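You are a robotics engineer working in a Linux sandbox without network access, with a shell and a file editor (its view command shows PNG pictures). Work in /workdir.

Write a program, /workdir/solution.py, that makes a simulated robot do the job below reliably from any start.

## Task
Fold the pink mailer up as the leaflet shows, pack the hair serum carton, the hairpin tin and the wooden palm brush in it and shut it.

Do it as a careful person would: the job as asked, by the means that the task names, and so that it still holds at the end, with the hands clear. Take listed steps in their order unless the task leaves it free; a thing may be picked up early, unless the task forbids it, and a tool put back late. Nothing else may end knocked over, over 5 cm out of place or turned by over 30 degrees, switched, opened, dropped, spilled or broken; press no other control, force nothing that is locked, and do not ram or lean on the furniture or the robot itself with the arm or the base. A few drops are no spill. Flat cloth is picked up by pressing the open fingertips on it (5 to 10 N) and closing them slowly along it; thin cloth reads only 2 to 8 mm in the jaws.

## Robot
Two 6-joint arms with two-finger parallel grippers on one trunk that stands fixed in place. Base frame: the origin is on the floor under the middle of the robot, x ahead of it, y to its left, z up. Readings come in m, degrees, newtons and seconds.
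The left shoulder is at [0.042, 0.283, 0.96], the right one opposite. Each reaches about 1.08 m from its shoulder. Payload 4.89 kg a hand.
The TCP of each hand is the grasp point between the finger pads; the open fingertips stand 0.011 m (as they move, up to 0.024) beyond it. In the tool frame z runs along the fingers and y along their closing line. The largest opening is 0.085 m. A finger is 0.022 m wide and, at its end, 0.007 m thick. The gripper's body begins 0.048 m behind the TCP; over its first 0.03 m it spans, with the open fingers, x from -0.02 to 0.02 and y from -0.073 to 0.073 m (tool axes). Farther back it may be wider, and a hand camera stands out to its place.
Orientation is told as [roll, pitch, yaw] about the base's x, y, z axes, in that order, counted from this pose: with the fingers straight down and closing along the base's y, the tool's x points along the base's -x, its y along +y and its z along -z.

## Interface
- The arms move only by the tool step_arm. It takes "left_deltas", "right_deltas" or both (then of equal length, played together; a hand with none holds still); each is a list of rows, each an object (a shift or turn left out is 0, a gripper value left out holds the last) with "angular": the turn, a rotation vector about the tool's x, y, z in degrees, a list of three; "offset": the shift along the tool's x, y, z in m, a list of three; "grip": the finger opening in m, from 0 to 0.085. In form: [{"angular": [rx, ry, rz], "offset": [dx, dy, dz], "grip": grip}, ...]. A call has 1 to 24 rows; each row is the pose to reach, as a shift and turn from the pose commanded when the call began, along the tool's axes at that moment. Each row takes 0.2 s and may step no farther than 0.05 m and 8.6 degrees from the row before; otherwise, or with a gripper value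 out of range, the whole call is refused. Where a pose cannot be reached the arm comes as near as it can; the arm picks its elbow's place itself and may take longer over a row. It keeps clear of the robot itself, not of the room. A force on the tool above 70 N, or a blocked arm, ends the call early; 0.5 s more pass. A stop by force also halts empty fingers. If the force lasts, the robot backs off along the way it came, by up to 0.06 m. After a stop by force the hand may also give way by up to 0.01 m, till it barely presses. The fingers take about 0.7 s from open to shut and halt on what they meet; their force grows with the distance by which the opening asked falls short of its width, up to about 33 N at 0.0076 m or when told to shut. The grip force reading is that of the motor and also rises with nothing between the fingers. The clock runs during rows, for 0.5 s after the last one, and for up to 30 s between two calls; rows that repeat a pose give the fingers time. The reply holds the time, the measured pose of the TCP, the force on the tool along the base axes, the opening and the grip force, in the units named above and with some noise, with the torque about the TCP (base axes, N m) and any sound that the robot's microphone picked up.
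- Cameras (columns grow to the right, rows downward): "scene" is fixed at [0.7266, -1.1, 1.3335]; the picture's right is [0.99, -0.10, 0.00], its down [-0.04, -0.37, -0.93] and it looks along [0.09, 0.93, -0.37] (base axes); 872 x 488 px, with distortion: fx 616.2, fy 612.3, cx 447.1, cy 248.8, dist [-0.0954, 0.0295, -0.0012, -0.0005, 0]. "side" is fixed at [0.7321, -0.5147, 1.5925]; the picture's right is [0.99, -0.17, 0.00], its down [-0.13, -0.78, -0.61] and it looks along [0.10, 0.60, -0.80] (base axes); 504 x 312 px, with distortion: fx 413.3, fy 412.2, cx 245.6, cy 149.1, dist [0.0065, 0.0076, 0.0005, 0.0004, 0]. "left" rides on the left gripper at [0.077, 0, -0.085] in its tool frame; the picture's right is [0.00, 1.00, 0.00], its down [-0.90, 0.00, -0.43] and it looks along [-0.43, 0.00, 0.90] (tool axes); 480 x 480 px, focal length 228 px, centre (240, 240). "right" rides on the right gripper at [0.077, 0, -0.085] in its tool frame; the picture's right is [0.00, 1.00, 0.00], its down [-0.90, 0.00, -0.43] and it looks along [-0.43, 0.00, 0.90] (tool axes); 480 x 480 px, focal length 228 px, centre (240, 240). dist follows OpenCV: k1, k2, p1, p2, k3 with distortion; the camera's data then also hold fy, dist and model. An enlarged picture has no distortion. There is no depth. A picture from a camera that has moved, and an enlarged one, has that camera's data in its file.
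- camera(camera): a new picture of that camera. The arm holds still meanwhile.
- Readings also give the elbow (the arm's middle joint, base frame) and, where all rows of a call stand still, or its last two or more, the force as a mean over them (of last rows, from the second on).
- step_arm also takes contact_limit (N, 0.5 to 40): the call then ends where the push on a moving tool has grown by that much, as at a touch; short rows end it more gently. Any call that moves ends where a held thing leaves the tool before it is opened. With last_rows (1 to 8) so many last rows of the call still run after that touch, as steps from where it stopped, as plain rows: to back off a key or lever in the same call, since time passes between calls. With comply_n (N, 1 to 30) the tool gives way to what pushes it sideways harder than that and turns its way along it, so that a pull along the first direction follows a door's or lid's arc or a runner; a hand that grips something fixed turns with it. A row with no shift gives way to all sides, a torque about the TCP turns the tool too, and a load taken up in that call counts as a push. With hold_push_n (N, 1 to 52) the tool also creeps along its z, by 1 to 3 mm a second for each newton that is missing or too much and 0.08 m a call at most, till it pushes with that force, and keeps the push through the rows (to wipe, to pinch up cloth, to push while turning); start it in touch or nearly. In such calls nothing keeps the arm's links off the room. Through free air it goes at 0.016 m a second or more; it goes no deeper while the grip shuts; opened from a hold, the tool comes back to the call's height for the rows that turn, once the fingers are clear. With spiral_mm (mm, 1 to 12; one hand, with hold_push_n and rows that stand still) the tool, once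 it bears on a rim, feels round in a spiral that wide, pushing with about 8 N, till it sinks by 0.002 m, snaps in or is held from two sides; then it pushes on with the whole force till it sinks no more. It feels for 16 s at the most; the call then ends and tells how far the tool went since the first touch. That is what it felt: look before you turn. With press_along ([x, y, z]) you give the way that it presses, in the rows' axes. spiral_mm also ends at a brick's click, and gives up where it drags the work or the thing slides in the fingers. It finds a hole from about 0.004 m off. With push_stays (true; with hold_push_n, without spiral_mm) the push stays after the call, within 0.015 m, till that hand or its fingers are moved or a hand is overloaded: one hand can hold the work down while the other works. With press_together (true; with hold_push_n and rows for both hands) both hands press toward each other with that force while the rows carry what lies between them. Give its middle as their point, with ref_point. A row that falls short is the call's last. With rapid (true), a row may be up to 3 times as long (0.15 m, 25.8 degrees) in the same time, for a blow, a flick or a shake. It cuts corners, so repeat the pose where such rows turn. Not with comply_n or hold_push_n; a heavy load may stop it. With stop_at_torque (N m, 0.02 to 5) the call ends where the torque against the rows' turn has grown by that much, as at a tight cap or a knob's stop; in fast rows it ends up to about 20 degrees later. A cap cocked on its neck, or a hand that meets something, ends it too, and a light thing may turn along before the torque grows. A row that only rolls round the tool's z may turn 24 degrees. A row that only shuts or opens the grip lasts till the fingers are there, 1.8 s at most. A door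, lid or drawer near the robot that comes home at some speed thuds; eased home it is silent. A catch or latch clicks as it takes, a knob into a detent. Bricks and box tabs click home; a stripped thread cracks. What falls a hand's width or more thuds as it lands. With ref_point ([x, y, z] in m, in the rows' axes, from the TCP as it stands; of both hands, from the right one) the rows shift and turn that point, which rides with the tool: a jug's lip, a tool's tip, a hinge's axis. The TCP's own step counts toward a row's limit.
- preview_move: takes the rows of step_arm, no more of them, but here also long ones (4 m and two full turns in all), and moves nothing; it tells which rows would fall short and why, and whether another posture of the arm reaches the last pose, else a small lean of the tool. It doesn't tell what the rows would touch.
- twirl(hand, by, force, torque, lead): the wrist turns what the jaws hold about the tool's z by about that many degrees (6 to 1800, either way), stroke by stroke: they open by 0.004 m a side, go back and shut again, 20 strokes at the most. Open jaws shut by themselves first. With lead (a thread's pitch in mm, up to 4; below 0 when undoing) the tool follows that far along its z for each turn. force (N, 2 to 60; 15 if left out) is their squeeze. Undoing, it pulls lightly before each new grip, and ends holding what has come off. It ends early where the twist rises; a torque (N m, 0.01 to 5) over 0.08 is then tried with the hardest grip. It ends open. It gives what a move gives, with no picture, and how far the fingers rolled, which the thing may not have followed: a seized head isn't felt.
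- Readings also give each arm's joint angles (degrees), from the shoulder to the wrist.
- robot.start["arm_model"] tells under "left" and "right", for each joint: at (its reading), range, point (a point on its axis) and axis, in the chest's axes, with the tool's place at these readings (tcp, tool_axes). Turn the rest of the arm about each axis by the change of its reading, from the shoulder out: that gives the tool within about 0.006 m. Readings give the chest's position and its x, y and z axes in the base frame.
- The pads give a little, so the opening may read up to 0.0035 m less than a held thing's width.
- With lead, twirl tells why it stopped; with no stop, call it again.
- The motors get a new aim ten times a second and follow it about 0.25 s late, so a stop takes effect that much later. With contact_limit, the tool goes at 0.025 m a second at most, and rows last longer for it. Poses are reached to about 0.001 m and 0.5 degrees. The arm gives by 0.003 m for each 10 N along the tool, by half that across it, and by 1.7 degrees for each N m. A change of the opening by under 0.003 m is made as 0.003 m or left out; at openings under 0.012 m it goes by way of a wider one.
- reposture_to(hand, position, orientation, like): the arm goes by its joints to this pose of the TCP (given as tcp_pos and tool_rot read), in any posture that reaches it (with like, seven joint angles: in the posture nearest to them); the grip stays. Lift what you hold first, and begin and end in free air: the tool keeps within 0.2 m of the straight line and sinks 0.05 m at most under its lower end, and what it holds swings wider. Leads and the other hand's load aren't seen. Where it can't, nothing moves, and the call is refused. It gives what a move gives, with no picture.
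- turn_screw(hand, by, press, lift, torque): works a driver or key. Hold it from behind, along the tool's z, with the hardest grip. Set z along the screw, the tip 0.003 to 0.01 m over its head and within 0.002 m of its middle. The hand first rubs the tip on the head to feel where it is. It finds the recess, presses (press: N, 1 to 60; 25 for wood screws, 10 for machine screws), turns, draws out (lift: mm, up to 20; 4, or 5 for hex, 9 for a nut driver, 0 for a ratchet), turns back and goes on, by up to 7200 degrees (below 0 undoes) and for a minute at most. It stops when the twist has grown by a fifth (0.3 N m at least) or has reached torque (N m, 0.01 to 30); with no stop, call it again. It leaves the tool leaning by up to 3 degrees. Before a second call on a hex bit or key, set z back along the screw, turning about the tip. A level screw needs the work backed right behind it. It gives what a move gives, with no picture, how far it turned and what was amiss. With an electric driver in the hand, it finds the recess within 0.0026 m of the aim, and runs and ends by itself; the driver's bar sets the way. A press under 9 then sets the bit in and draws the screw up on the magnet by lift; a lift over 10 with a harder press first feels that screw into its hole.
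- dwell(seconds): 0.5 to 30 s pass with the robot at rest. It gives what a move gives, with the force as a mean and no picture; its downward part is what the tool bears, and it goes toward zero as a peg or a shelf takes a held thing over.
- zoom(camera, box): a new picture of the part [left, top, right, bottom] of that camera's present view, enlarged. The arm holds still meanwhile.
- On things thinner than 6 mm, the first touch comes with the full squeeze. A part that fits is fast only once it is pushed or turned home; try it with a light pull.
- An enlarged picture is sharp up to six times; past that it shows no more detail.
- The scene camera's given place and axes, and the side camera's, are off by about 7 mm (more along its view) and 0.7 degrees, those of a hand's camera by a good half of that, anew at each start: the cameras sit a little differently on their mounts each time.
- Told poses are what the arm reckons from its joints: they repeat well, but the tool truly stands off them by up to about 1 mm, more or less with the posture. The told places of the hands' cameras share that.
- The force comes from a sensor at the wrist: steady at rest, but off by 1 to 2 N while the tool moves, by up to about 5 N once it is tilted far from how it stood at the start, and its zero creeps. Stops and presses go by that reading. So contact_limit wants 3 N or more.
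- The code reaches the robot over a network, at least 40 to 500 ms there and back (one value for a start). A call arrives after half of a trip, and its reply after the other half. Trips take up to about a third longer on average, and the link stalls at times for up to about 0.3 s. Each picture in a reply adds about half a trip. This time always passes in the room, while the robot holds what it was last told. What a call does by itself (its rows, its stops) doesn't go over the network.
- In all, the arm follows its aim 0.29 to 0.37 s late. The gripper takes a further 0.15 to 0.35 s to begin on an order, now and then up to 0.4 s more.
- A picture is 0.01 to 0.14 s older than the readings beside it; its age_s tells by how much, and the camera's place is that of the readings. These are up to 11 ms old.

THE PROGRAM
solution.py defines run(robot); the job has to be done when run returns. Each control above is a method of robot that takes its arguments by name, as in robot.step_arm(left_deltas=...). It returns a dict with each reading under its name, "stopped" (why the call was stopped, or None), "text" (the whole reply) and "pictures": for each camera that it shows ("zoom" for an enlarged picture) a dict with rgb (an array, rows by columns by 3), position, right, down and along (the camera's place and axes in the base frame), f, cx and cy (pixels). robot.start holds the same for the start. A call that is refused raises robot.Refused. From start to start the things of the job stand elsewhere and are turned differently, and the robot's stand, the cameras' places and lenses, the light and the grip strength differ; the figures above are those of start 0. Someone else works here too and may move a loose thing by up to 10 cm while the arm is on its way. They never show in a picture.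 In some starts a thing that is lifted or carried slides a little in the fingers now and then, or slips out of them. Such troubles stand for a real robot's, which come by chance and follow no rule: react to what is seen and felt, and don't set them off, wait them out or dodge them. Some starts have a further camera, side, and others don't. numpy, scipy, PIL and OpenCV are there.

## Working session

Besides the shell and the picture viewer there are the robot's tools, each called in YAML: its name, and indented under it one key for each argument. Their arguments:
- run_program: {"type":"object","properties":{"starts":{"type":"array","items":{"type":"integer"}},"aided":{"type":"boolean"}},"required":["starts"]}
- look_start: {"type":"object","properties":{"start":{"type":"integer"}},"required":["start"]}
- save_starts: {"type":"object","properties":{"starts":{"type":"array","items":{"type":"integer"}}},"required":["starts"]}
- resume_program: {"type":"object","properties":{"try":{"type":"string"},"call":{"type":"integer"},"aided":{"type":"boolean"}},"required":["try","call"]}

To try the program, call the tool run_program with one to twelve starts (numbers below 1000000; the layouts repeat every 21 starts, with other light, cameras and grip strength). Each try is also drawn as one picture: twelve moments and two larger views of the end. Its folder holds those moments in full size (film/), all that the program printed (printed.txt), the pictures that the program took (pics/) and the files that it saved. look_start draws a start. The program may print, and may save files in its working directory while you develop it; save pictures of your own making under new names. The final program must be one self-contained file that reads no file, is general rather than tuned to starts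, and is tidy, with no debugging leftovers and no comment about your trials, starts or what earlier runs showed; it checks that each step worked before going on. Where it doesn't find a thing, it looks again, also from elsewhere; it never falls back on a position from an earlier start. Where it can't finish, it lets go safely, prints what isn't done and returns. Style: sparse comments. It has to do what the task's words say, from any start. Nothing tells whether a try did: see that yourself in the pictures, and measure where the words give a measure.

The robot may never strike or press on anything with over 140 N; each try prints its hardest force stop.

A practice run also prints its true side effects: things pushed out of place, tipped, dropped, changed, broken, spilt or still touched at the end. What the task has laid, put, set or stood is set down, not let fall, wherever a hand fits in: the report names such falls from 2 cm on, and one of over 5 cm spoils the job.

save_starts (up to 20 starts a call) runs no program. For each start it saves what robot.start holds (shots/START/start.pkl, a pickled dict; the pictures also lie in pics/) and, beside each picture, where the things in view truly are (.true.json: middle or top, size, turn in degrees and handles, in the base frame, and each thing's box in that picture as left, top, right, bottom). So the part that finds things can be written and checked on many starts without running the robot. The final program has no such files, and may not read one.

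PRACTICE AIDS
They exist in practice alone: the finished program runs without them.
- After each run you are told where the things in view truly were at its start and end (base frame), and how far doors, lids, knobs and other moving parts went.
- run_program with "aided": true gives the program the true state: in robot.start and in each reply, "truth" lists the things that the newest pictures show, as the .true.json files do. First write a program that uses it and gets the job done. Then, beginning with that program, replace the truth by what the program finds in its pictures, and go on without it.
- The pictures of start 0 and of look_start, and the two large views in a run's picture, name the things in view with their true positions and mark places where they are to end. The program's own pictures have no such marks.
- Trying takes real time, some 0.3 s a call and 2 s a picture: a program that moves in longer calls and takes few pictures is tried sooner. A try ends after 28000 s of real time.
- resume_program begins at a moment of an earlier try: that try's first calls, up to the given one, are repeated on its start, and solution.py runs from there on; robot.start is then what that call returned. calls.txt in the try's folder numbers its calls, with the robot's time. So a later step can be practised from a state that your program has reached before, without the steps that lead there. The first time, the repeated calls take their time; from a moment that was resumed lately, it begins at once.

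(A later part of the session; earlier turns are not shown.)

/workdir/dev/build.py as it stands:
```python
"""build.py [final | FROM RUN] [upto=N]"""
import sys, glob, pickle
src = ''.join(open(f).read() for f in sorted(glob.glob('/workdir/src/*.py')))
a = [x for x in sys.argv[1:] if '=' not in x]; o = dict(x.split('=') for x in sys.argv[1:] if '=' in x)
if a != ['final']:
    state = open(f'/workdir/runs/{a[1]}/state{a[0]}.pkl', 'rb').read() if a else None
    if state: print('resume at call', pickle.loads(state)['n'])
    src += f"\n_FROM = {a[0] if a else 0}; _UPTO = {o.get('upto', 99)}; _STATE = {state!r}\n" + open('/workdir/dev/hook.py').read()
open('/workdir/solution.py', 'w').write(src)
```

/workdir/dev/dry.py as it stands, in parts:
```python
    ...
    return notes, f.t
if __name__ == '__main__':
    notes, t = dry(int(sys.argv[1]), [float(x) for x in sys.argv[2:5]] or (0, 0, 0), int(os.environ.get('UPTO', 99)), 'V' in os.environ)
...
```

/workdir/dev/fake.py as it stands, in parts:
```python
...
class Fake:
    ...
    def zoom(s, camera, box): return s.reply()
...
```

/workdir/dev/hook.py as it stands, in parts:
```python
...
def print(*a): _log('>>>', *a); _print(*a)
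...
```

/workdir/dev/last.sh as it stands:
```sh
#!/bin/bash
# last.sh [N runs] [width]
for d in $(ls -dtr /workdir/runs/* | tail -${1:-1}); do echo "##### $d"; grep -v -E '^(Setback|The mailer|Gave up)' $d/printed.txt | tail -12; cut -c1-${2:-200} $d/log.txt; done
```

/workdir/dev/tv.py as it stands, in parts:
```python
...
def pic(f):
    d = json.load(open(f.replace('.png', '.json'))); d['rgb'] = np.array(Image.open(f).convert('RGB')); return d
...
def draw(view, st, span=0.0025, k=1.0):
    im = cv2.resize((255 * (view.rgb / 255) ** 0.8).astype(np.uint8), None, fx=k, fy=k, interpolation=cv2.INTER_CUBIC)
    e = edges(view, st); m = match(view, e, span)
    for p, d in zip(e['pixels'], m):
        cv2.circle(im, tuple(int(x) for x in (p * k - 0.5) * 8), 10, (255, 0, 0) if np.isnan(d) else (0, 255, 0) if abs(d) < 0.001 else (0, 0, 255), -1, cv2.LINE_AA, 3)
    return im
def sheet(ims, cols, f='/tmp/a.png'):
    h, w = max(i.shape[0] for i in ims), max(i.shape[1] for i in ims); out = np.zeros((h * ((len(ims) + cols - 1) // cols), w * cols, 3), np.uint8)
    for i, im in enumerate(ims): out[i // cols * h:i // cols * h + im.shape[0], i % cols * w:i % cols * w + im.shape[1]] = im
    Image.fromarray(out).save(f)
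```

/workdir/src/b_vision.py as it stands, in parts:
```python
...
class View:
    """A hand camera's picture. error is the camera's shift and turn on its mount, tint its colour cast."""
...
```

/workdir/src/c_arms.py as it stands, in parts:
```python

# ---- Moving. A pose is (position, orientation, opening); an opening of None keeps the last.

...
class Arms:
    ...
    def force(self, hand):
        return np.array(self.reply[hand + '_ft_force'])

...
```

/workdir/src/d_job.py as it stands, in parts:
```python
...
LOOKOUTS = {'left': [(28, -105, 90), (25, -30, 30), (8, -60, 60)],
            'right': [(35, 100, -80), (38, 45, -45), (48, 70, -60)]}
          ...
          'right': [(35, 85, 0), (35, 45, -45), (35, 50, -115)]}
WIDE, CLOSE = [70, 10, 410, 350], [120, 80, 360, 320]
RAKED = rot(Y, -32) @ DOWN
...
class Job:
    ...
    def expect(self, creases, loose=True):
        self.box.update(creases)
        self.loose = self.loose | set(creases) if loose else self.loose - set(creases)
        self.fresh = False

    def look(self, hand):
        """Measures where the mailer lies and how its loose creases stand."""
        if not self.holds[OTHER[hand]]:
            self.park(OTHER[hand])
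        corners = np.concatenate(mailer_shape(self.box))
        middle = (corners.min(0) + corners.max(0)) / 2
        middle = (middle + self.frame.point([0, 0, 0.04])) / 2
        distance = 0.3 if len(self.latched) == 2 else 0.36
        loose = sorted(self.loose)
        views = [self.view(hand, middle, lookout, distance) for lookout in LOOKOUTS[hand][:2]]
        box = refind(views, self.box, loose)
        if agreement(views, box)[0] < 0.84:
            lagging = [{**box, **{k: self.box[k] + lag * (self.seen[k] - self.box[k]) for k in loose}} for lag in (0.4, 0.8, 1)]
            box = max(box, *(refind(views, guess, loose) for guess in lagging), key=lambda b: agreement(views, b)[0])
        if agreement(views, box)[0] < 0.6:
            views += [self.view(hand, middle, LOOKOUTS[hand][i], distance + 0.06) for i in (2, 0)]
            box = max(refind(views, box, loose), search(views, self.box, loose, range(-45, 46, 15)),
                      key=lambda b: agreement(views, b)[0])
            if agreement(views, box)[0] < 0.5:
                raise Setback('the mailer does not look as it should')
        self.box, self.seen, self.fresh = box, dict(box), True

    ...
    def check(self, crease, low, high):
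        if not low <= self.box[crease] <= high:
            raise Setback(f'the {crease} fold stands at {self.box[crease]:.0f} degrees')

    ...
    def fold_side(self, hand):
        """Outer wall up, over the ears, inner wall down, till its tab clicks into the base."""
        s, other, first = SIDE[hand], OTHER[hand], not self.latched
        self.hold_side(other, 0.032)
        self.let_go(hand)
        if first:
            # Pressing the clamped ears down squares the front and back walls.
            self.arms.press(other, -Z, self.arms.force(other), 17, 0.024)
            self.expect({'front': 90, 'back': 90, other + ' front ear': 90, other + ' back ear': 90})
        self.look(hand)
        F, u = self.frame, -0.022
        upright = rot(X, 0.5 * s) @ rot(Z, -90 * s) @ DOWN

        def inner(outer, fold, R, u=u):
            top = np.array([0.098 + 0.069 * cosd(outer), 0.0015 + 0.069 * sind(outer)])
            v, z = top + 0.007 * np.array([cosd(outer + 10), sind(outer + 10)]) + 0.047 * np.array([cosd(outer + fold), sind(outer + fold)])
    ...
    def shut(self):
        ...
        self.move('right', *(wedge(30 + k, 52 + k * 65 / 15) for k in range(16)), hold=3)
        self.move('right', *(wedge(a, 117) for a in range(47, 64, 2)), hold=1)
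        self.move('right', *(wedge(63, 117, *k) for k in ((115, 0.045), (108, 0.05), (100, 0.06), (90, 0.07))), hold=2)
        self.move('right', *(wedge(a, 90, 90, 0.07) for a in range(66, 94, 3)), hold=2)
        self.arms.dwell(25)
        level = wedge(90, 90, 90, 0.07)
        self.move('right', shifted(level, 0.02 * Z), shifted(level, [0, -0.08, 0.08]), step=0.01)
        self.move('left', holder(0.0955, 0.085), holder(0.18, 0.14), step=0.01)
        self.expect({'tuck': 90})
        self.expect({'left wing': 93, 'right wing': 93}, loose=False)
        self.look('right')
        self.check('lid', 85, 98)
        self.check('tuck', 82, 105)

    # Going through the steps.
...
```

View /workdir/runs/032_start9/film.png

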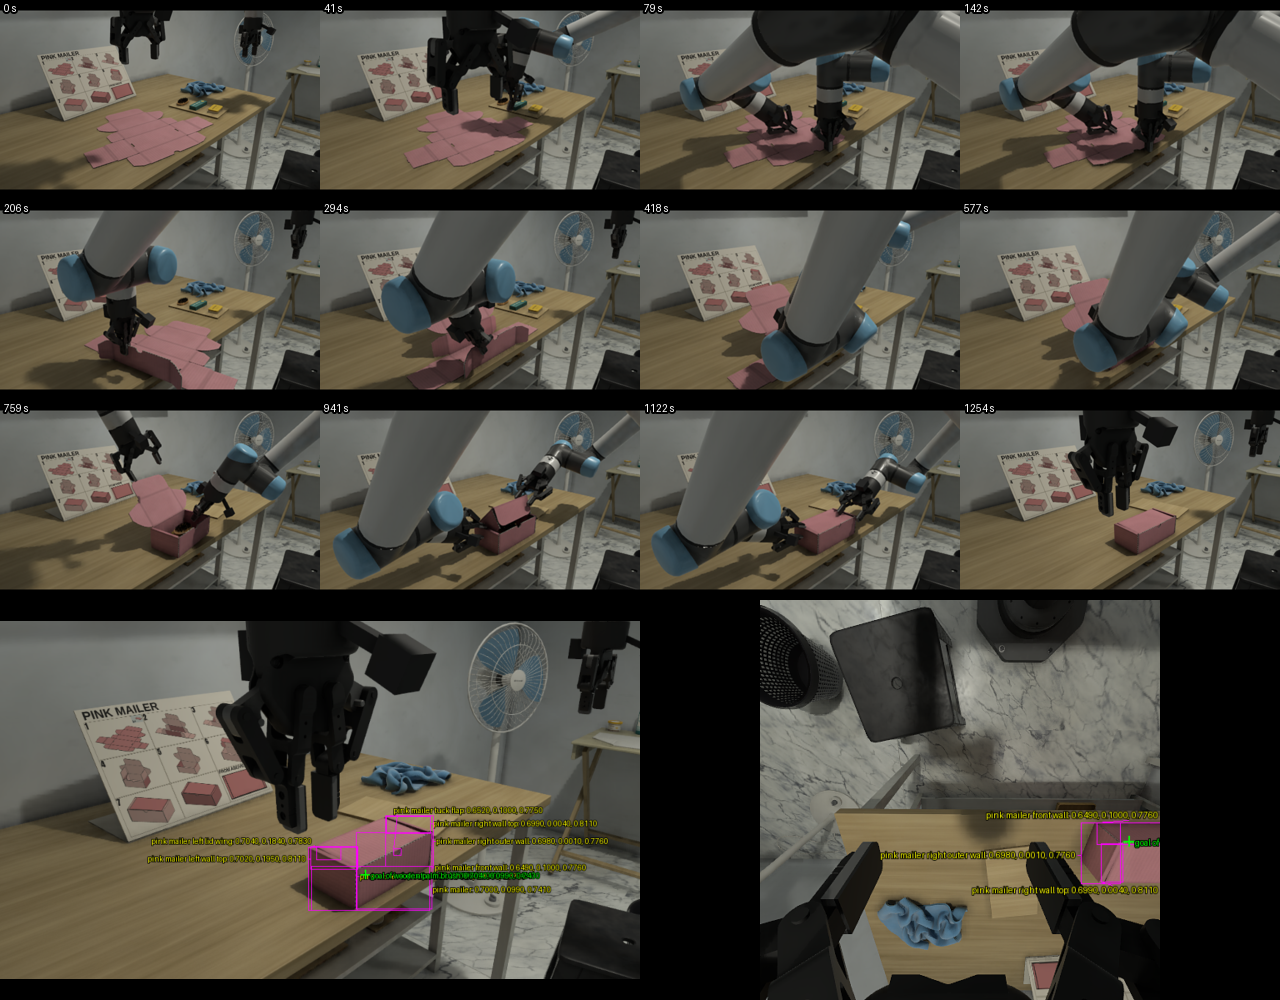

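```bash
cd /workdir; cat dev/tv.py | head -60; sed -n 1,140p runs/032_start9/all.txt | cut -c1-110 | awk 'NR<=75'; ls runs/032_start9/pics | tail -30
```

```text
import sys, json, glob, os, time
from PIL import Image
exec(''.join(open(f).read() for f in sorted(glob.glob('/workdir/src/*.py'))))
def pic(f):
    d = json.load(open(f.replace('.png', '.json'))); d['rgb'] = np.array(Image.open(f).convert('RGB')); return d
def things(n):
    T = {}
    for f in glob.glob(f'/workdir/shots/{n % 21}/pics/*.true.json'):
        for t in json.load(open(f))['things']: T[t['name']] = t
    return T
def draw(view, st, span=0.0025, k=1.0):
    im = cv2.resize((255 * (view.rgb / 255) ** 0.8).astype(np.uint8), None, fx=k, fy=k, interpolation=cv2.INTER_CUBIC)
    e = edges(view, st); m = match(view, e, span)
    for p, d in zip(e['pixels'], m):
        cv2.circle(im, tuple(int(x) for x in (p * k - 0.5) * 8), 10, (255, 0, 0) if np.isnan(d) else (0, 255, 0) if abs(d) < 0.001 else (0, 0, 255), -1, cv2.LINE_AA, 3)
    return im
def sheet(ims, cols, f='/tmp/a.png'):
    h, w = max(i.shape[0] for i in ims), max(i.shape[1] for i in ims); out = np.zeros((h * ((len(ims) + cols - 1) // cols), w * cols, 3), np.uint8)
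    for i, im in enumerate(ims): out[i // cols * h:i // cols * h + im.shape[0], i % cols * w:i % cols * w + im.shape[1]] = im
    Image.fromarray(out).save(f)
   [150] _att:1164 r F=[-1  0  1] w=2.8 z=61.3  
   [151] hold_side:631 l F=[2 1 1] w=50.4 z=188.3  
   [152] grasp:611 l F=[1 1 0] w=50.4 z=126.9  
confirm (np.float64(0.8768115942028986), np.float64(0.050724637681159424))
   [154] grasp:614 l F=[1 0 1] w=50.4 z=52.3  
   [155] grasp:615 l F=[2 2 0] w=3.2 z=52.2  
   [156] let_go:636 r F=[ 0 -2  2] w=2.8 z=61.4  
   [157] let_go:637 r F=[0 0 1] w=44.8 z=61.4  
   [158] let_go:638 r F=[0 0 1] w=44.8 z=161.2  
   [159] fold_side:830 l F=[1 1 9] w=2.8 z=52.1  
   [160] fold_side:830 l F=[-1  1 14] w=2.8 z=51.7  
   [161] fold_side:830 l F=[-2  1 18] w=2.8 z=51.3  
   [162] look:586 r F=[-1  0  2] w=84.7 z=290.6  
   [164] look:586 r F=[-2  0  0] w=84.7 z=283.4  
   [166] fold_side:847 r F=[-1  0  0] w=0.0 z=104.0  
   [167] feel:703 r F=[ 0 -1  0] w=0.0 z=31.7  
   [168] feel:704 r F=[-1 -1  7] w=0.0 z=23.8  
   [169] lift_edge:687 r F=[0 0 1] w=0.0 z=24.0  
   [170] lift_edge:689 r F=[-1 -4  0] w=0.0 z=24.3  
   [171] lift_edge:691 r F=[-1 -9  2] w=0.0 z=24.0  
   [172] lift_edge:691 r F=[ -1 -10   1] w=0.0 z=24.0  
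   [173] lift_edge:691 r F=[ -1 -12   1] w=0.0 z=24.0  
   [174] lift_edge:693 r F=[ -2 -12   6] w=0.0 z=60.8  
   [175] lift_edge:696 r F=[0 0 0] w=0.0 z=62.1  
   [176] lift_edge:699 r F=[-1 -2  1] w=0.0 z=73.3  
   [177] fold_side:851 r F=[-1 -1  2] w=0.0 z=113.8  
   [178] fold_side:851 r F=[ 0 -1  1] w=0.0 z=107.2  
   [179] fold_side:853 r F=[-2 -1  0] w=0.0 z=109.6  
   [180] fold_side:854 r F=[-2  0  0] w=60.5 z=106.9  
   [181] fold_side:856 l F=[-1  2  8] w=3.2 z=47.2  
   [182] fold_side:858 r F=[-1  1 -1] w=36.4 z=57.6  
   [183] fold_side:860 r F=[-1  0  0] w=14.0 z=55.7  
   [184] fold_side:861 r F=[-2 -4  0] w=9.1 z=55.4  
   [185] fold_side:867 r F=[-2  1 -1] w=11.2 z=55.6  
   [186] fold_side:867 r F=[-1 -3  5] w=12.3 z=40.4  
   [187] fold_side:867 r F=[-2 -4 16] w=11.9 z=39.2  
   [188] fold_side:867 r F=[-2 -1  8] w=11.9 z=39.1  
   [189] fold_side:867 r F=[-1 -4  9] w=9.1 z=39.0  
   [190] fold_side:867 r F=[-5 -8 24] w=9.1 z=38.9  
   [191] fold_side:867 r F=[ -6 -10  40] w=9.5 z=38.5  
   [192] fold_side:867 r F=[ -8 -12  51] w=9.5 z=38.0  
   [193] fold_side:867 r F=[-5 -4 43] w=12.9 z=35.3  heard: click
   [194] fold_side:872 r F=[-1 -7  7] w=9.5 z=35.8  
   [195] let_go:636 l F=[-1  3  1] w=3.2 z=46.4  
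   [196] let_go:637 l F=[1 0 0] w=44.8 z=46.6  
   [197] let_go:638 l F=[1 1 0] w=44.8 z=146.0  
   [198] look:586 l F=[0 0 0] w=84.7 z=307.4  
   [200] look:586 l F=[2 0 0] w=84.7 z=315.6  
   [202] fold_side:847 l F=[0 0 0] w=0.0 z=104.0  
   [203] feel:703 l F=[0 0 1] w=0.0 z=31.5  
   [204] feel:704 l F=[-3  0  8] w=0.0 z=24.4  
   [205] lift_edge:687 l F=[0 3 0] w=0.0 z=24.4  
   [206] lift_edge:689 l F=[0 6 0] w=0.0 z=24.8  
   [207] lift_edge:691 l F=[-1  9  1] w=0.0 z=24.5  
   [208] lift_edge:691 l F=[-1 12  0] w=0.0 z=24.8  
   [209] lift_edge:691 l F=[-2 15  1] w=0.0 z=24.6  
   [210] lift_edge:693 l F=[-2 12  6] w=0.0 z=63.2  
   [211] lift_edge:696 l F=[-1  0  1] w=0.0 z=61.6  
   [212] lift_edge:699 l F=[0 1 1] w=0.0 z=72.9  
   [213] fold_side:851 l F=[0 0 2] w=0.0 z=114.3  
   [214] fold_side:851 l F=[0 1 1] w=0.0 z=108.4  
   [215] fold_side:853 l F=[1 1 1] w=0.0 z=109.6  
   [216] fold_side:854 l F=[ 0 -1  1] w=59.5 z=107.4  
   [217] fold_side:858 l F=[1 0 1] w=36.0 z=76.7 stopped in row 12 (left hand): the held thing left the tool; 
   [218] fold_side:858 l F=[2 0 2] w=36.0 z=76.4  
   [219] fold_side:858 l F=[1 0 1] w=36.0 z=57.2  
   [220] fold_side:860 l F=[ 1 -1  2] w=14.7 z=55.7  
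   [221] fold_side:861 l F=[1 4 0] w=9.1 z=55.5  
   [222] fold_side:867 l F=[0 2 1] w=12.3 z=55.8  
   [223] fold_side:867 l F=[1 3 7] w=12.3 z=40.9  
   [224] fold_side:867 l F=[-2  1 19] w=12.3 z=39.1  
   [225] fold_side:867 l F=[ 0  1 11] w=12.3 z=39.1  
   [226] fold_side:867 l F=[0 5 9] w=9.5 z=38.9  
   [227] fold_side:867 l F=[-2  6 28] w=9.5 z=38.8  
   [228] fold_side:867 l F=[-3  5 45] w=9.5 z=38.2  
443_zoom.json
443_zoom.png
445_zoom.json
445_zoom.png
447_zoom.json
447_zoom.png
462_zoom.json
462_zoom.png
464_zoom.json
464_zoom.png
467_zoom.json
467_zoom.png
469_zoom.json
469_zoom.png
471_zoom.json
471_zoom.png
486_zoom.json
486_zoom.png
488_zoom.json
488_zoom.png
491_zoom.json
491_zoom.png
493_zoom.json
493_zoom.png
495_zoom.json
495_zoom.png
511_zoom.json
511_zoom.png
513_zoom.json
513_zoom.png
```

```bash
cd /workdir; cat > dev/lk.py <<'EOF'
"""lk.py RUN LOOKNO... : overlays"""
exec(open('/workdir/dev/tv.py').read())
import pickle
def load(run, no):
    d = pickle.load(open(f'/workdir/runs/{run}/look{int(no):02d}.pkl', 'rb')); views = []
    fs = sorted(glob.glob(f'/workdir/runs/{run}/pics/*zoom.json'))
    js = [(f, json.load(open(f))) for f in fs]
    for cam, told, f, c in d['views']:
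        cand = [g for g, j in js if np.abs(np.array(j['position']) - told[0]).max() < 2e-6 and np.abs(np.array(j['along']) - told[1][:, 2]).max() < 2e-6]
        if not cand: cand = [min(js, key=lambda gj: np.abs(np.array(gj[1]['position']) - told[0]).max())[0]]
        views.append(View(pic(cand[0].replace('.json', '.png')), cam, d['errors'][cam], d['tints'][cam]))
    return d, views
if __name__ == '__main__':
    ims = []
    for no in sys.argv[2:]:
        d, views = load(sys.argv[1], no); print(no, d['tag'], views[0].rgb.shape if views else '')
        ims += [draw(v, d['box'], k=480 / v.rgb.shape[0]) for v in views]
    sheet(ims, min(len(ims), 3))
EOF
python3 - <<'EOF'
import pickle,glob
for f in sorted(glob.glob('/workdir/runs/032_start9/look*.pkl')):
    d=pickle.load(open(f,'rb')); print(f[-6:-4], d['tag'], round(d['box']['lid']), end='; ')
EOF
```

```text
01 confirm -38; 02 look -37; 03 look -39; 04 look -37; 05 look -38; 06 confirm -38; 07 confirm -38; 08 confirm -38; 09 confirm -38; 10 look -39; 11 look -39; 12 confirm -39; 13 look -39; 14 look -40; 15 look -39; 16 look -39; 17 confirm -39; 18 look 84; 19 look 81; 20 confirm 81; 21 look 84; 22 look 88; 23 confirm 88; 24 look 84; 25 look 80; 26 confirm 80; 27 look 84; 
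```

```bash
cd /workdir; python3 dev/lk.py 032_start9 16 18 19
```

```text
16 look (480, 480, 3)
18 look (480, 480, 3)
19 look (480, 480, 3)
```

View /tmp/a.png

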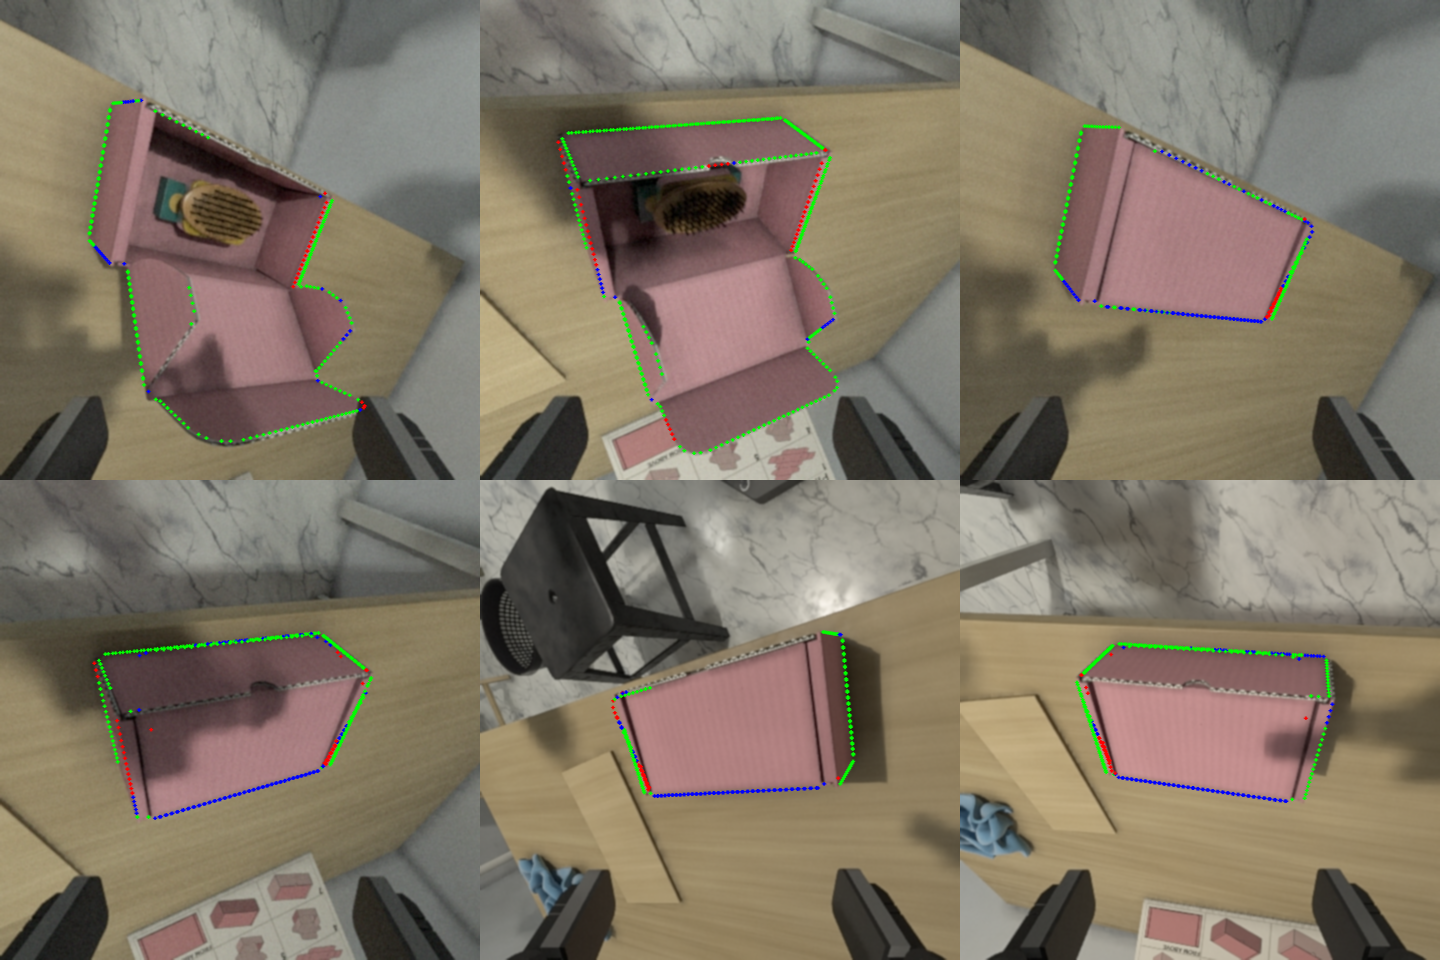

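```bash
cd /workdir; awk 'NR>=76 && NR<=225' runs/032_start9/all.txt | grep -v -E 'look:|let_go' | cut -c1-100 | sed 's/np.float64//g'
```

```text
   [229] fold_side:867 l F=[-2  4 56] w=10.1 z=36.4  heard: click
   [230] fold_side:872 l F=[0 3 5] w=9.5 z=36.8  
   [234] bring:672 r F=[-1  0  1] w=45.1 z=286.9  
   [235] carry:651 l F=[1 1 1] w=9.5 z=37.4  
   [248] find:882 r F=[-1  0  0] w=85.1 z=231.0  
   [250] pick:896 r F=[-1  0  1] w=60.5 z=98.8  
   [252] pick:904 r F=[0 0 1] w=60.5 z=54.5  
   [253] pick:905 r F=[-1  0  2] w=60.5 z=26.9 stopped in row 12 (right hand): the force on the tool
   [254] pick:910 r F=[0 0 0] w=60.5 z=39.8  
   [255] pick:911 r F=[0 0 0] w=33.9 z=39.7  
   [256] pick:913 r F=[-1  0  0] w=33.9 z=67.4  
   [257] pack:932 r F=[ 0 -1  0] w=33.9 z=119.3  
confirm ((0.8641975308641975), (0.012345679012345678))
   [259] pack:935 r F=[0 0 0] w=33.9 z=62.3  
   [260] pack:936 r F=[-1  0  0] w=33.9 z=44.3  
   [261] pack:937 r F=[-1  0  1] w=39.2 z=44.5  
   [262] pack:939 r F=[0 0 0] w=39.2 z=141.1  
   [264] pack:945 r F=[-1  1  0] w=39.2 z=191.6  
   [265] find:882 r F=[-1  0  0] w=84.7 z=228.2  
   [267] pick:896 r F=[0 0 1] w=72.1 z=93.7  
   [269] pick:904 r F=[0 0 1] w=72.1 z=48.8  
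   [270] pick:905 r F=[0 0 2] w=72.1 z=23.5 stopped in row 11 (right hand): the force on the tool ch
   [271] pick:910 r F=[0 0 0] w=72.1 z=33.6  
   [272] pick:911 r F=[0 0 0] w=45.5 z=33.6  
   [273] pick:913 r F=[ 0 -1  0] w=45.5 z=61.8  
   [274] pack:932 r F=[ 0  0 -1] w=45.5 z=113.6  
confirm ((0.868421052631579), (0.0))
   [276] pack:935 r F=[-1  0  0] w=45.5 z=61.7  
   [277] pack:936 r F=[-1  0  1] w=45.5 z=47.2 stopped in row 9 (right hand): the force on the tool 
   [278] pack:937 r F=[0 0 1] w=50.8 z=47.2  
   [279] pack:939 r F=[-1  0  0] w=50.8 z=136.8  
   [281] pack:945 r F=[-1  0  0] w=50.8 z=187.0  
   [282] find:882 r F=[0 0 0] w=85.1 z=228.3  
   [284] pick:896 r F=[0 0 0] w=72.4 z=93.0  
   [286] pick:904 r F=[-1  0  0] w=72.4 z=48.6  
   [287] pick:905 r F=[-2 -1  2] w=72.4 z=23.1 stopped in row 11 (right hand): the force on the tool
   [288] pick:910 r F=[0 0 0] w=72.4 z=30.3  
   [289] pick:911 r F=[-1  0  0] w=45.8 z=30.6  
   [290] pick:913 r F=[ 0 -1  0] w=45.8 z=58.1  
   [291] pack:932 r F=[0 0 0] w=45.8 z=109.9  
confirm ((0.8533333333333334), (0.013333333333333334))
   [293] pack:935 r F=[-1  0  1] w=45.8 z=74.1  
   [294] pack:936 r F=[0 0 2] w=45.8 z=59.9 stopped in row 9 (right hand): the force on the tool cha
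   [295] pack:937 r F=[0 0 1] w=50.8 z=59.9  
   [296] pack:939 r F=[0 0 1] w=50.8 z=133.1  
   [298] pack:945 r F=[-1  0  0] w=50.8 z=183.3  
   [299] hold_side:631 r F=[-1  0 -1] w=50.8 z=187.7  
   [300] grasp:611 r F=[-2 -1 -1] w=50.8 z=134.8  
confirm ((0.8803418803418803), (0.03418803418803419))
   [302] grasp:614 r F=[-2  0  0] w=50.8 z=59.9  
   [303] grasp:615 r F=[-1  0  0] w=9.5 z=60.2  
   [304] carry:651 r F=[-1  0 -1] w=9.5 z=60.4  
   [309] fold_wing:984 l F=[ 2 -1 -2] w=70.3 z=73.0  
   [310] fold_wing:988 l F=[ 2  1 -2] w=70.3 z=121.5  
   [311] fold_wing:988 l F=[ 2  0 -2] w=70.3 z=120.1  
   [312] fold_wing:989 l F=[ 3  0 -2] w=14.3 z=123.3  
   [313] fold_wing:990 r F=[-2 -1 -1] w=9.5 z=60.4  
   [314] fold_wing:991 l F=[ 2 -1 -2] w=70.3 z=121.7  
   [315] fold_wing:992 l F=[ 2 -2 -3] w=70.3 z=121.5  
   [316] fold_wing:993 l F=[ 2 -1 -1] w=70.3 z=211.4  
   [321] hold_side:631 l F=[1 0 0] w=50.4 z=188.0  
   [322] grasp:611 l F=[1 1 1] w=50.4 z=135.3  
confirm ((0.8769230769230769), (0.046153846153846156))
   [324] grasp:614 l F=[1 0 1] w=50.4 z=60.4  
   [325] grasp:615 l F=[1 3 1] w=9.5 z=60.5  
   [329] bring:672 r F=[0 0 1] w=45.1 z=280.1  
   [330] carry:651 l F=[1 0 0] w=9.5 z=60.7  
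   [335] fold_tuck:960 r F=[0 0 4] w=70.3 z=184.7  
   [336] fold_tuck:962 r F=[0 0 4] w=2.8 z=184.6  
   [337] fold_tuck:964 r F=[-2  0  4] w=3.2 z=172.0  
   [338] fold_tuck:965 r F=[-1  1  3] w=2.8 z=194.2  
   [339] fold_tuck:966 r F=[-2  1  2] w=39.9 z=194.2  
   [340] fold_tuck:967 r F=[-1  1  2] w=39.9 z=194.1  
   [345] fold_wing:984 r F=[0 0 4] w=70.3 z=70.3  
   [346] fold_wing:988 r F=[ 0 -2  4] w=70.3 z=120.8  
   [347] fold_wing:988 r F=[ 0 -1  4] w=70.3 z=118.7  
   [348] fold_wing:989 r F=[0 0 4] w=12.9 z=121.2  
   [349] fold_wing:990 r F=[0 0 4] w=12.9 z=121.3  
   [350] fold_wing:991 r F=[0 0 4] w=70.3 z=120.3  
   [351] fold_wing:992 r F=[0 0 4] w=70.3 z=120.5  
   [352] fold_wing:993 r F=[-1  0  2] w=70.3 z=211.2  
   [357] carry:651 l F=[2 1 0] w=9.5 z=61.0  
   [366] shut:1023 l F=[ 3 -1 -2] w=25.5 z=99.2  
confirm ((0.9446494464944649), (0.01845018450184502))
   [368] shut:1025 l F=[ 3  0 -2] w=25.5 z=84.1  
   [369] shut:1026 l F=[ 0 -3 17] w=28.7 z=67.8  
   [370] shut:1027 r F=[ 0 -2  4] w=0.0 z=104.5  
   [371] shut:1029 r F=[ 1 -1  2] w=72.8 z=168.6  
   [372] shut:1031 r F=[-2  1  5] w=40.3 z=135.8 stopped in row 22 (right hand): the held thing left
   [373] shut:1031 r F=[-3  2  7] w=40.3 z=134.5  
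   [374] shut:1031 r F=[-3  1  7] w=40.3 z=134.4  
   [375] shut:1032 r F=[0 4 6] w=41.6 z=110.4  
   [376] shut:1033 r F=[ 3 -1  7] w=71.7 z=121.6  
   [377] shut:1034 r F=[-1  0  6] w=70.7 z=87.5  
   [378] shut:1035 r F=[-1  0  5] w=70.7 z=87.0  
   [379] shut:1037 r F=[0 1 3] w=70.7 z=170.0  
   [380] shut:1038 l F=[ 3 -2 -3] w=25.5 z=143.3  
   [386] withdraw:1051 r F=[ 0 -1  1] w=85.1 z=279.4  
   [391] shut:1023 l F=[ 4 -2 -2] w=24.8 z=105.2  
confirm ((0.7695652173913043), (0.18695652173913044))
   [393] shut:1025 l F=[ 2 -1 -2] w=24.8 z=90.5  
   [394] shut:1026 l F=[ 2 -1  2] w=25.5 z=69.8  
   [395] shut:1027 r F=[-1  0  3] w=0.0 z=130.2  
   [396] shut:1029 r F=[0 0 3] w=73.1 z=166.8  
   [397] shut:1031 r F=[0 0 3] w=39.9 z=132.9  
   [398] shut:1032 r F=[0 0 3] w=39.9 z=110.2  
   [399] shut:1033 r F=[0 0 3] w=70.0 z=119.1  
   [400] shut:1034 r F=[-1  0  5] w=70.0 z=86.6  
   [401] shut:1035 r F=[0 1 5] w=70.0 z=86.6  
   [402] shut:1037 r F=[0 0 2] w=70.0 z=170.1  
   [403] shut:1038 l F=[ 3 -2 -2] w=24.8 z=143.9  
   [409] withdraw:1051 r F=[0 0 1] w=84.7 z=278.6  
```

```bash
cd /workdir; python3 - <<'EOF'
p='src/d_job.py'; s=open(p).read()
s=s.replace("self.arms.force(other), 17, 0.024)","self.arms.force(other), 24, 0.022)")
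s=s.replace("    def look(self, hand):","    def look(self, hand, lookouts=None):")
s=s.replace("for lookout in LOOKOUTS[hand][:2]]\n        box = refind","for lookout in lookouts or LOOKOUTS[hand][:2]]\n        box = refind")
s=s.replace('''        self.expect({'tuck': 90})
        self.expect({'left wing': 93, 'right wing': 93}, loose=False)
        self.look('right')
        self.check('lid', 85, 98)
        self.check('tuck', 82, 105)
''','''        self.expect({'tuck': 90})
        self.look('right', GRAZING)
        for crease, low in (('lid', 84), ('tuck', 72), ('left wing', 70), ('right wing', 70)):
            self.check(crease, low, 120)
''')
s=s.replace("WIDE, CLOSE =","GRAZING = [(35, 100, -80), (68, 95, -90), (62, 55, -70)]\nWIDE, CLOSE =")
open(p,'w').write(s)
EOF
python3 dev/dry.py 9 | tail -5; python3 dev/build.py
```

```text
time 446
```

run_program:
  starts: [1,5]
  aided: true

```text
start 1: the program ran to its end; ended at 689 s after 328 calls; force stops 0; side effects: none; picture: runs/033_start1/film.png
truly, at the start (base frame, m): pink mailer middle [0.749, 0.179, 0.741], turned -100.0 degrees; hair serum carton middle [0.823, -0.19, 0.757], turned -95.0 degrees; pink mailer inside top [0.753, 0.179, 0.743], turned -100.0 degrees; hairpin tin middle [0.738, -0.189, 0.756], turned -88.0 degrees; wooden palm brush middle [0.908, -0.192, 0.757], turned -85.0 degrees; pink mailer left front ear middle [0.686, 0.31, 0.741], turned to -0.0 degrees (shut 90.0, open 0.0); pink mailer left wall top middle [0.778, 0.348, 0.741], turned to -0.0 degrees (shut 90.0, open 0.0); pink mailer left inner wall middle [0.784, 0.384, 0.741], turned to -0.0 degrees (shut 90.0, open 0.0); pink mailer left outer wall middle [0.772, 0.31, 0.741],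 turned to -0.0 degrees (shut 90.0, open 0.0); pink mailer left back ear middle [0.852, 0.281, 0.741], turned to 0.0 degrees (shut 90.0, open 0.0); pink mailer front wall middle [0.665, 0.194, 0.741], turned to 0.0 degrees (shut 90.0, open 0.0); goods board middle [0.823, -0.19, 0.744], turned -91.0 degrees; pink mailer right inner wall middle [0.714, -0.025, 0.741], turned to -0.0 degrees (shut 90.0, open 0.0); pink mailer back wall middle [0.834, 0.165, 0.741], turned to -0.0 degrees (shut 90.0, open 0.0); pink mailer right wall top middle [0.72, 0.011, 0.741], turned to -0.0 degrees (shut 90.0, open 0.0); pink mailer left lid wing middle [0.935, 0.261, 0.741], turned to 0.0 degrees (shut 90.0, open 0.0)
truly, at the end (base frame, m): pink mailer middle [0.709, 0.223, 0.741], turned -91.0 degrees; hair serum carton middle [0.823, -0.19, 0.757], turned -95.0 degrees; pink mailer inside top [0.713, 0.223, 0.743], turned -91.0 degrees; hairpin tin middle [0.738, -0.189, 0.756], turned -88.0 degrees; wooden palm brush middle [0.908, -0.192, 0.757], turned -85.0 degrees; pink mailer left front ear middle [0.683, 0.321, 0.775], turned to 85.7 degrees (shut 90.0, open 0.0); pink mailer front wall middle [0.658, 0.224, 0.776], turned to 89.9 degrees (shut 90.0, open 0.0); pink mailer left inner wall middle [0.714, 0.431, 0.742], turned to -0.0 degrees (shut 90.0, open 0.0); pink mailer left wall top middle [0.713, 0.394, 0.742], turned to -0.1 degrees (shut 90.0, open 0.0); pink mailer left lid wing middle [0.799, 0.334, 0.848], turned to 0.0 degrees (shut 90.0, open 0.0); pink mailer left outer wall middle [0.712, 0.356, 0.742], turned to 0.2 degrees (shut 90.0, open 0.0); pink mailer left back ear middle [0.743, 0.32, 0.776], turned to 83.7 degrees (shut 90.0, open 0.0);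 pink mailer lid middle [0.797, 0.221, 0.849], turned to -36.3 degrees (shut 90.0, open 0.0); pink mailer back wall middle [0.763, 0.222, 0.776], turned to 86.4 degrees (shut 90.0, open 0.0); pink mailer tuck flap middle [0.849, 0.22, 0.911], turned to -0.0 degrees (shut 90.0, open 0.0); pink mailer right front ear middle [0.678, 0.128, 0.775], turned to 88.5 degrees (shut 90.0, open 0.0)
truly, parts that move: pink mailer left front ear turns from 90 (shut) to 0 (open) degrees: -0 at the start, -44.4 to 155.2 on the way, 85.7 at the end; pink mailer left wall top turns from 90 (shut) to 0 (open) degrees: -0 at the start, -0.1 to -0 on the way, -0.1 at the end; pink mailer left inner wall turns from 90 (shut) to 0 (open) degrees: -0 at the start, -0 to -0 on the way, -0 at the end; pink mailer left outer wall turns from 90 (shut) to 0 (open) degrees: -0 at the start, -0 to 0.7 on the way, 0.2 at the end; pink mailer left back ear turns from 90 (shut) to 0 (open) degrees: 0 at the start, -54.3 to 151.8 on the way, 83.7 at the end; pink mailer front wall turns from 90 (shut) to 0 (open) degrees: 0 at the start, 0 to 151.1 on the way, 89.9 at the end; pink mailer right inner wall turns from 90 (shut) to 0 (open) degrees: -0 at the start, -0 to 76.3 on the way, 47.1 at the end; pink mailer back wall turns from 90 (shut) to 0 (open) degrees: -0 at the start, -0 to 153.9 on the way, 86.4 at the end
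Setback: the right side wall is not between the fingers
Setback: the right side wall is not between the fingers
Setback: the right side wall is not between the fingers
Setback: the right side wall is not between the fingers
Gave up (the right side wall is not between the fingers). Not done: the right side, the left side, packing the carton, packing the tin, packing the brush, the left wing, the tuck, the right wing, shutting the lid

start 5: the program ran to its end; ended at 618 s after 273 calls; force stops 0; side effects: none; picture: runs/033_start5/film.png
truly, at the start (base frame, m): pink mailer middle [0.743, 0.19, 0.741], turned -75.0 degrees; hair serum carton middle [0.782, -0.166, 0.757], turned -102.0 degrees; pink mailer inside top [0.747, 0.191, 0.743], turned -75.0 degrees; hairpin tin middle [0.698, -0.155, 0.756], turned -95.0 degrees; wooden palm brush middle [0.866, -0.177, 0.757], turned -92.0 degrees; pink mailer left front ear middle [0.63, 0.281, 0.741], turned to -0.0 degrees (shut 90.0, open 0.0); pink mailer front wall middle [0.66, 0.167, 0.741], turned to -0.0 degrees (shut 90.0, open 0.0); goods board middle [0.782, -0.166, 0.744], turned -98.0 degrees; pink mailer left outer wall middle [0.708, 0.318, 0.741], turned to -0.0 degrees (shut 90.0, open 0.0); pink mailer left wall top middle [0.698, 0.355, 0.741], turned to -0.0 degrees (shut 90.0, open 0.0); pink mailer right front ear middle [0.692, 0.054, 0.741], turned to -0.0 degrees (shut 90.0, open 0.0); pink mailer left inner wall middle [0.688, 0.391, 0.741], turned to -0.0 degrees (shut 90.0, open 0.0); pink mailer left back ear middle [0.793, 0.326, 0.741], turned to 0.0 degrees (shut 90.0, open 0.0); pink mailer back wall middle [0.826, 0.213, 0.741], turned to -0.0 degrees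 (shut 90.0, open 0.0); pink mailer right outer wall middle [0.778, 0.062, 0.741], turned to -0.0 degrees (shut 90.0, open 0.0); pink mailer right wall top middle [0.788, 0.025, 0.741], turned to -0.0 degrees (shut 90.0, open 0.0)
truly, at the end (base frame, m): pink mailer middle [0.718, 0.287, 0.741], turned -87.0 degrees; hair serum carton middle [0.782, -0.166, 0.757], turned -102.0 degrees; pink mailer inside top [0.722, 0.287, 0.743], turned -87.0 degrees; hairpin tin middle [0.698, -0.155, 0.756], turned -95.0 degrees; wooden palm brush middle [0.866, -0.177, 0.757], turned -92.0 degrees; pink mailer right front ear middle [0.695, 0.19, 0.774], turned to 87.5 degrees (shut 90.0, open 0.0); pink mailer front wall middle [0.667, 0.284, 0.776], turned to 91.0 degrees (shut 90.0, open 0.0); pink mailer lid middle [0.806, 0.292, 0.849], turned to -35.9 degrees (shut 90.0, open 0.0); pink mailer right lid wing middle [0.812, 0.18, 0.848], turned to 0.9 degrees (shut 90.0, open 0.0); pink mailer right back ear middle [0.755, 0.191, 0.776], turned to 81.3 degrees (shut 90.0, open 0.0); pink mailer right inner wall middle [0.727, 0.131, 0.796], turned to 8.1 degrees (shut 90.0, open 0.0); pink mailer back wall middle [0.771, 0.29, 0.776], turned to 86.0 degrees (shut 90.0, open 0.0); pink mailer right outer wall middle [0.725, 0.155, 0.749], turned to 12.5 degrees (shut 90.0, open 0.0); pink mailer right wall top middle [0.727, 0.122, 0.76], turned to 84.6 degrees (shut 90.0, open 0.0); pink mailer tuck flap middle [0.858, 0.295, 0.911], turned to -0.0 degrees (shut 90.0, open 0.0); pink mailer left front ear middle [0.684, 0.381, 0.774], turned to 89.0 degrees (shut 90.0, open 0.0)
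truly, parts that move: pink mailer left front ear turns from 90 (shut) to 0 (open) degrees: -0 at the start, -49.4 to 159.9 on the way, 89 at the end; pink mailer front wall turns from 90 (shut) to 0 (open) degrees: -0 at the start, -0 to 152.5 on the way, 91 at the end; pink mailer left outer wall turns from 90 (shut) to 0 (open) degrees: -0 at the start, -0 to 0.4 on the way, 0 at the end; pink mailer left wall top turns from 90 (shut) to 0 (open) degrees: -0 at the start, -0.1 to 0.5 on the way, -0.1 at the end; pink mailer right front ear turns from 90 (shut) to 0 (open) degrees: -0 at the start, -49.4 to 158.2 on the way, 87.5 at the end; pink mailer left inner wall turns from 90 (shut) to 0 (open) degrees: -0 at the start, -0 to 0.3 on the way, -0 at the end; pink mailer left back ear turns from 90 (shut) to 0 (open) degrees: 0 at the start, -51.5 to 148.6 on the way, 82.7 at the end; pink mailer back wall turns from 90 (shut) to 0 (open) degrees: -0 at the start, -0 to 153.1 on the way, 86 at the end
Setback: the right tab did not click
Setback: the right side wall is not between the fingers
Setback: the right arm fell short
Setback: the right arm fell short
Gave up (the right arm fell short). Not done: the right side, the left side, packing the carton, packing the tin, packing the brush, the left wing, the tuck, the right wing, shutting the lid
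The hands may not be clear: the right arm fell short
```

```bash
cd /workdir; dev/last.sh 2 170
```

```text
##### /workdir/runs/033_start5
The hands may not be clear: the right arm fell short
== 0 g  call 0 t=0
  [18] survey (0.743,0.190,16) ag=0.96/8 d=(0.2,0.3,0.5)
== 1 fold_front  call 18 t=37
  [45] look l (0.747,0.190,16) ag=0.95/2 d=(0.9,-0.7,-0.1) fr=91/90 lfe=-27/-26 rfe=-26/-26
== 2 fold_back  call 45 t=105
  [58] look l (0.675,0.282,-90) ag=0.95/2 d=(0.5,-1.3,0.4) fr=90/90 lfe=-25/-26 rfe=-26/-26
  [77] look l (0.677,0.284,-90) ag=0.94/2 d=(0.3,-0.9,0.7) fr=80/80 ba=84/85 li=-35/-36 lfe=-25/-26 lbe=-27/-27 rfe=-26/-26 rbe=-28/-27
== 3 fold_ears right call 77 t=189
  [87] look r (0.701,0.212,0) ag=0.89/2 d=(0.9,1.3,0.5) fr=90/90 ba=81/80 li=-36/-36 lfe=-26/-26 lbe=-27/-27 rfe=-26/-26 rbe=-27
  [100] look r (0.701,0.213,0) ag=0.89/2 d=(1.0,1.6,0.4) fr=91/90 ba=76/76 li=-36/-36 lfe=-26/-26 lbe=-27/-26 rfe=90/88 rbe=87/85
== 4 fold_ears left call 100 t=245
  [122] look l (0.702,0.210,1) ag=0.89/2 d=(1.2,-1.0,-0.2) fr=90/90 ba=76/77 li=-36/-36 lfe=90/89 lbe=85/83 rfe=91/88 rbe=86/85
== 5 fold_side right call 122 t=298
  [142] look r (0.707,0.212,1) ag=0.85/2 d=(0.7,1.1,0.0) fr=94/93 ba=91/92 li=-36/-36 lfe=90/90 lbe=92/90 rfe=91/88 rbe=86/85
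>>> Setback: the right tab did not click
  [188] look l (0.712,0.216,3) ag=0.89/2 d=(1.7,-0.6,-0.1) fr=91/91 ba=85/85 li=-35/-36 lfe=91/89 lbe=87/82 rfe=91 rbe=83 ro=57 rt=14 ri=99/76
  [204] look r (0.715,0.219,3) ag=0.84/2 d=(1.5,1.6,0.2) fr=92/93 ba=93/93 li=-36/-36 lfe=90/90 lbe=92/90 rfe=91/88 rbe=83/88 ro=57 rt=-50 ri=155
>>> Setback: the right side wall is not between the fingers
  [237] look l (0.713,0.286,3) ag=0.75/2 d=(0.9,-1.4,0.3) fr=91/91 ba=83/84 li=-35/-36 lfe=90/89 lbe=84/82 rfe=88/88 rbe=82/82 ro=21 rt=43 ri=129/-1
  [253] look r (0.716,0.289,3) ag=0.80/2 d=(0.4,2.8,0.4) fr=93/93 ba=92/93 li=-36/-36 lfe=90/90 lbe=93/90 rfe=89/88 rbe=83/81 ro=4 rt=47 ri=131
   [267] fold_side:854 r F=[0 0 0] w=0.0 z=108.5  right hand out of reach, approached as far as the arm can: row 4 (row 4: joint 3 at its end (1 is at the shoulder); shor
>>> Setback: the right arm fell short
   [272] withdraw:1051 r F=[1 0 0] w=0.0 z=129.6  right hand out of reach, approached as far as the arm can: row 1 (row 1: joint 3 at its end (1 is at the shoulder); shor
>>> Setback: the right arm fell short
>>> Gave up (the right arm fell short). Not done: the right side, the left side, packing the carton, packing the tin, packing the brush, the left wing, the tuck, the righ
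   [273] withdraw:1051 r F=[1 0 0] w=0.0 z=147.1  right hand out of reach, approached as far as the arm can: row 1 (row 1: joint 3 at its end (1 is at the shoulder); shor
>>> The hands may not be clear: the right arm fell short
##### /workdir/runs/033_start1
== 0 g  call 0 t=0
  [18] survey (0.750,0.179,-10) ag=0.96/8 d=(0.6,0.4,0.2)
== 1 fold_front  call 18 t=34
  [56] look l (0.753,0.179,-9) ag=0.96/2 d=(1.1,-0.5,-0.3) fr=90/89 lfe=-23/-23 rfe=-22/-23
== 2 fold_back  call 56 t=118
  [69] look l (0.675,0.280,-90) ag=0.95/2 d=(0.1,-0.2,0.0) fr=90/90 lfe=-22/-22 rfe=-22/-22
  [88] look l (0.677,0.281,-91) ag=0.95/2 d=(0.9,0.1,0.4) fr=80/79 ba=85/85 li=-36/-36 lfe=-22/-22 lbe=-29/-29 rfe=-23/-22 rbe=-27/-26
== 3 fold_ears right call 88 t=196
  [98] look r (0.701,0.211,-0) ag=0.88/2 d=(1.5,0.9,-0.1) fr=90/90 ba=81/80 li=-37/-36 lfe=-23/-22 lbe=-29/-29 rfe=-23/-22 rbe=-26
  [111] look r (0.702,0.211,-0) ag=0.90/2 d=(1.6,1.3,-0.2) fr=90/90 ba=77/77 li=-37/-36 lfe=-22/-22 lbe=-29/-28 rfe=91/89 rbe=86/83
== 4 fold_ears left call 111 t=250
  [133] look l (0.700,0.210,0) ag=0.90/2 d=(1.3,-0.6,0.2) fr=91/90 ba=75/75 li=-36/-36 lfe=88/86 lbe=86/84 rfe=92/89 rbe=87/83
== 5 fold_side right call 133 t=300
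  [153] look r (0.705,0.212,-0) ag=0.87/2 d=(1.6,1.0,-0.2) fr=93/93 ba=92/92 li=-36/-36 lfe=90/90 lbe=93/90 rfe=91/89 rbe=86/83
>>> Setback: the right side wall is not between the fingers
  [183] look l (0.705,0.214,-1) ag=0.88/2 d=(0.6,0.3,0.2) fr=90/90 ba=87/86 li=-37/-36 lfe=88/86 lbe=86/84 rfe=91/89 rbe=85 ro=0 rt=0 ri=39
  [198] look r (0.706,0.215,-1) ag=0.88/2 d=(1.3,1.2,0.1) fr=92/92 ba=92/93 li=-36/-36 lfe=90/90 lbe=93/90 rfe=91/89 rbe=85/83 ro=0 rt=-0 ri=39
>>> Setback: the right side wall is not between the fingers
  [240] look l (0.706,0.217,-1) ag=0.88/2 d=(0.7,0.3,0.1) fr=90/90 ba=86/86 li=-36/-36 lfe=88/86 lbe=87/84 rfe=91/89 rbe=84 ro=-0 rt=13 ri=27
  [255] look r (0.708,0.218,-1) ag=0.88/2 d=(0.9,1.3,-0.1) fr=93/93 ba=92/93 li=-36/-36 lfe=90/90 lbe=93/90 rfe=91/89 rbe=85/83 ro=0 rt=12 ri=29
>>> Setback: the right side wall is not between the fingers
  [286] look l (0.708,0.220,-1) ag=0.89/2 d=(1.0,0.4,-0.4) fr=90/90 ba=86/86 li=-36/-36 lfe=88/86 lbe=88/84 rfe=91/89 rbe=84 ro=-1 rt=13 ri=30
  [301] look r (0.711,0.221,-1) ag=0.88/2 d=(1.8,1.2,-0.4) fr=93/92 ba=92/93 li=-36/-36 lfe=90/90 lbe=92/90 rfe=91/89 rbe=85/83 ro=-0 rt=11 ri=32
>>> Setback: the right side wall is not between the fingers
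>>> Gave up (the right side wall is not between the fingers). Not done: the right side, the left side, packing the carton, packing the tin, packing the brush, the left wi
```

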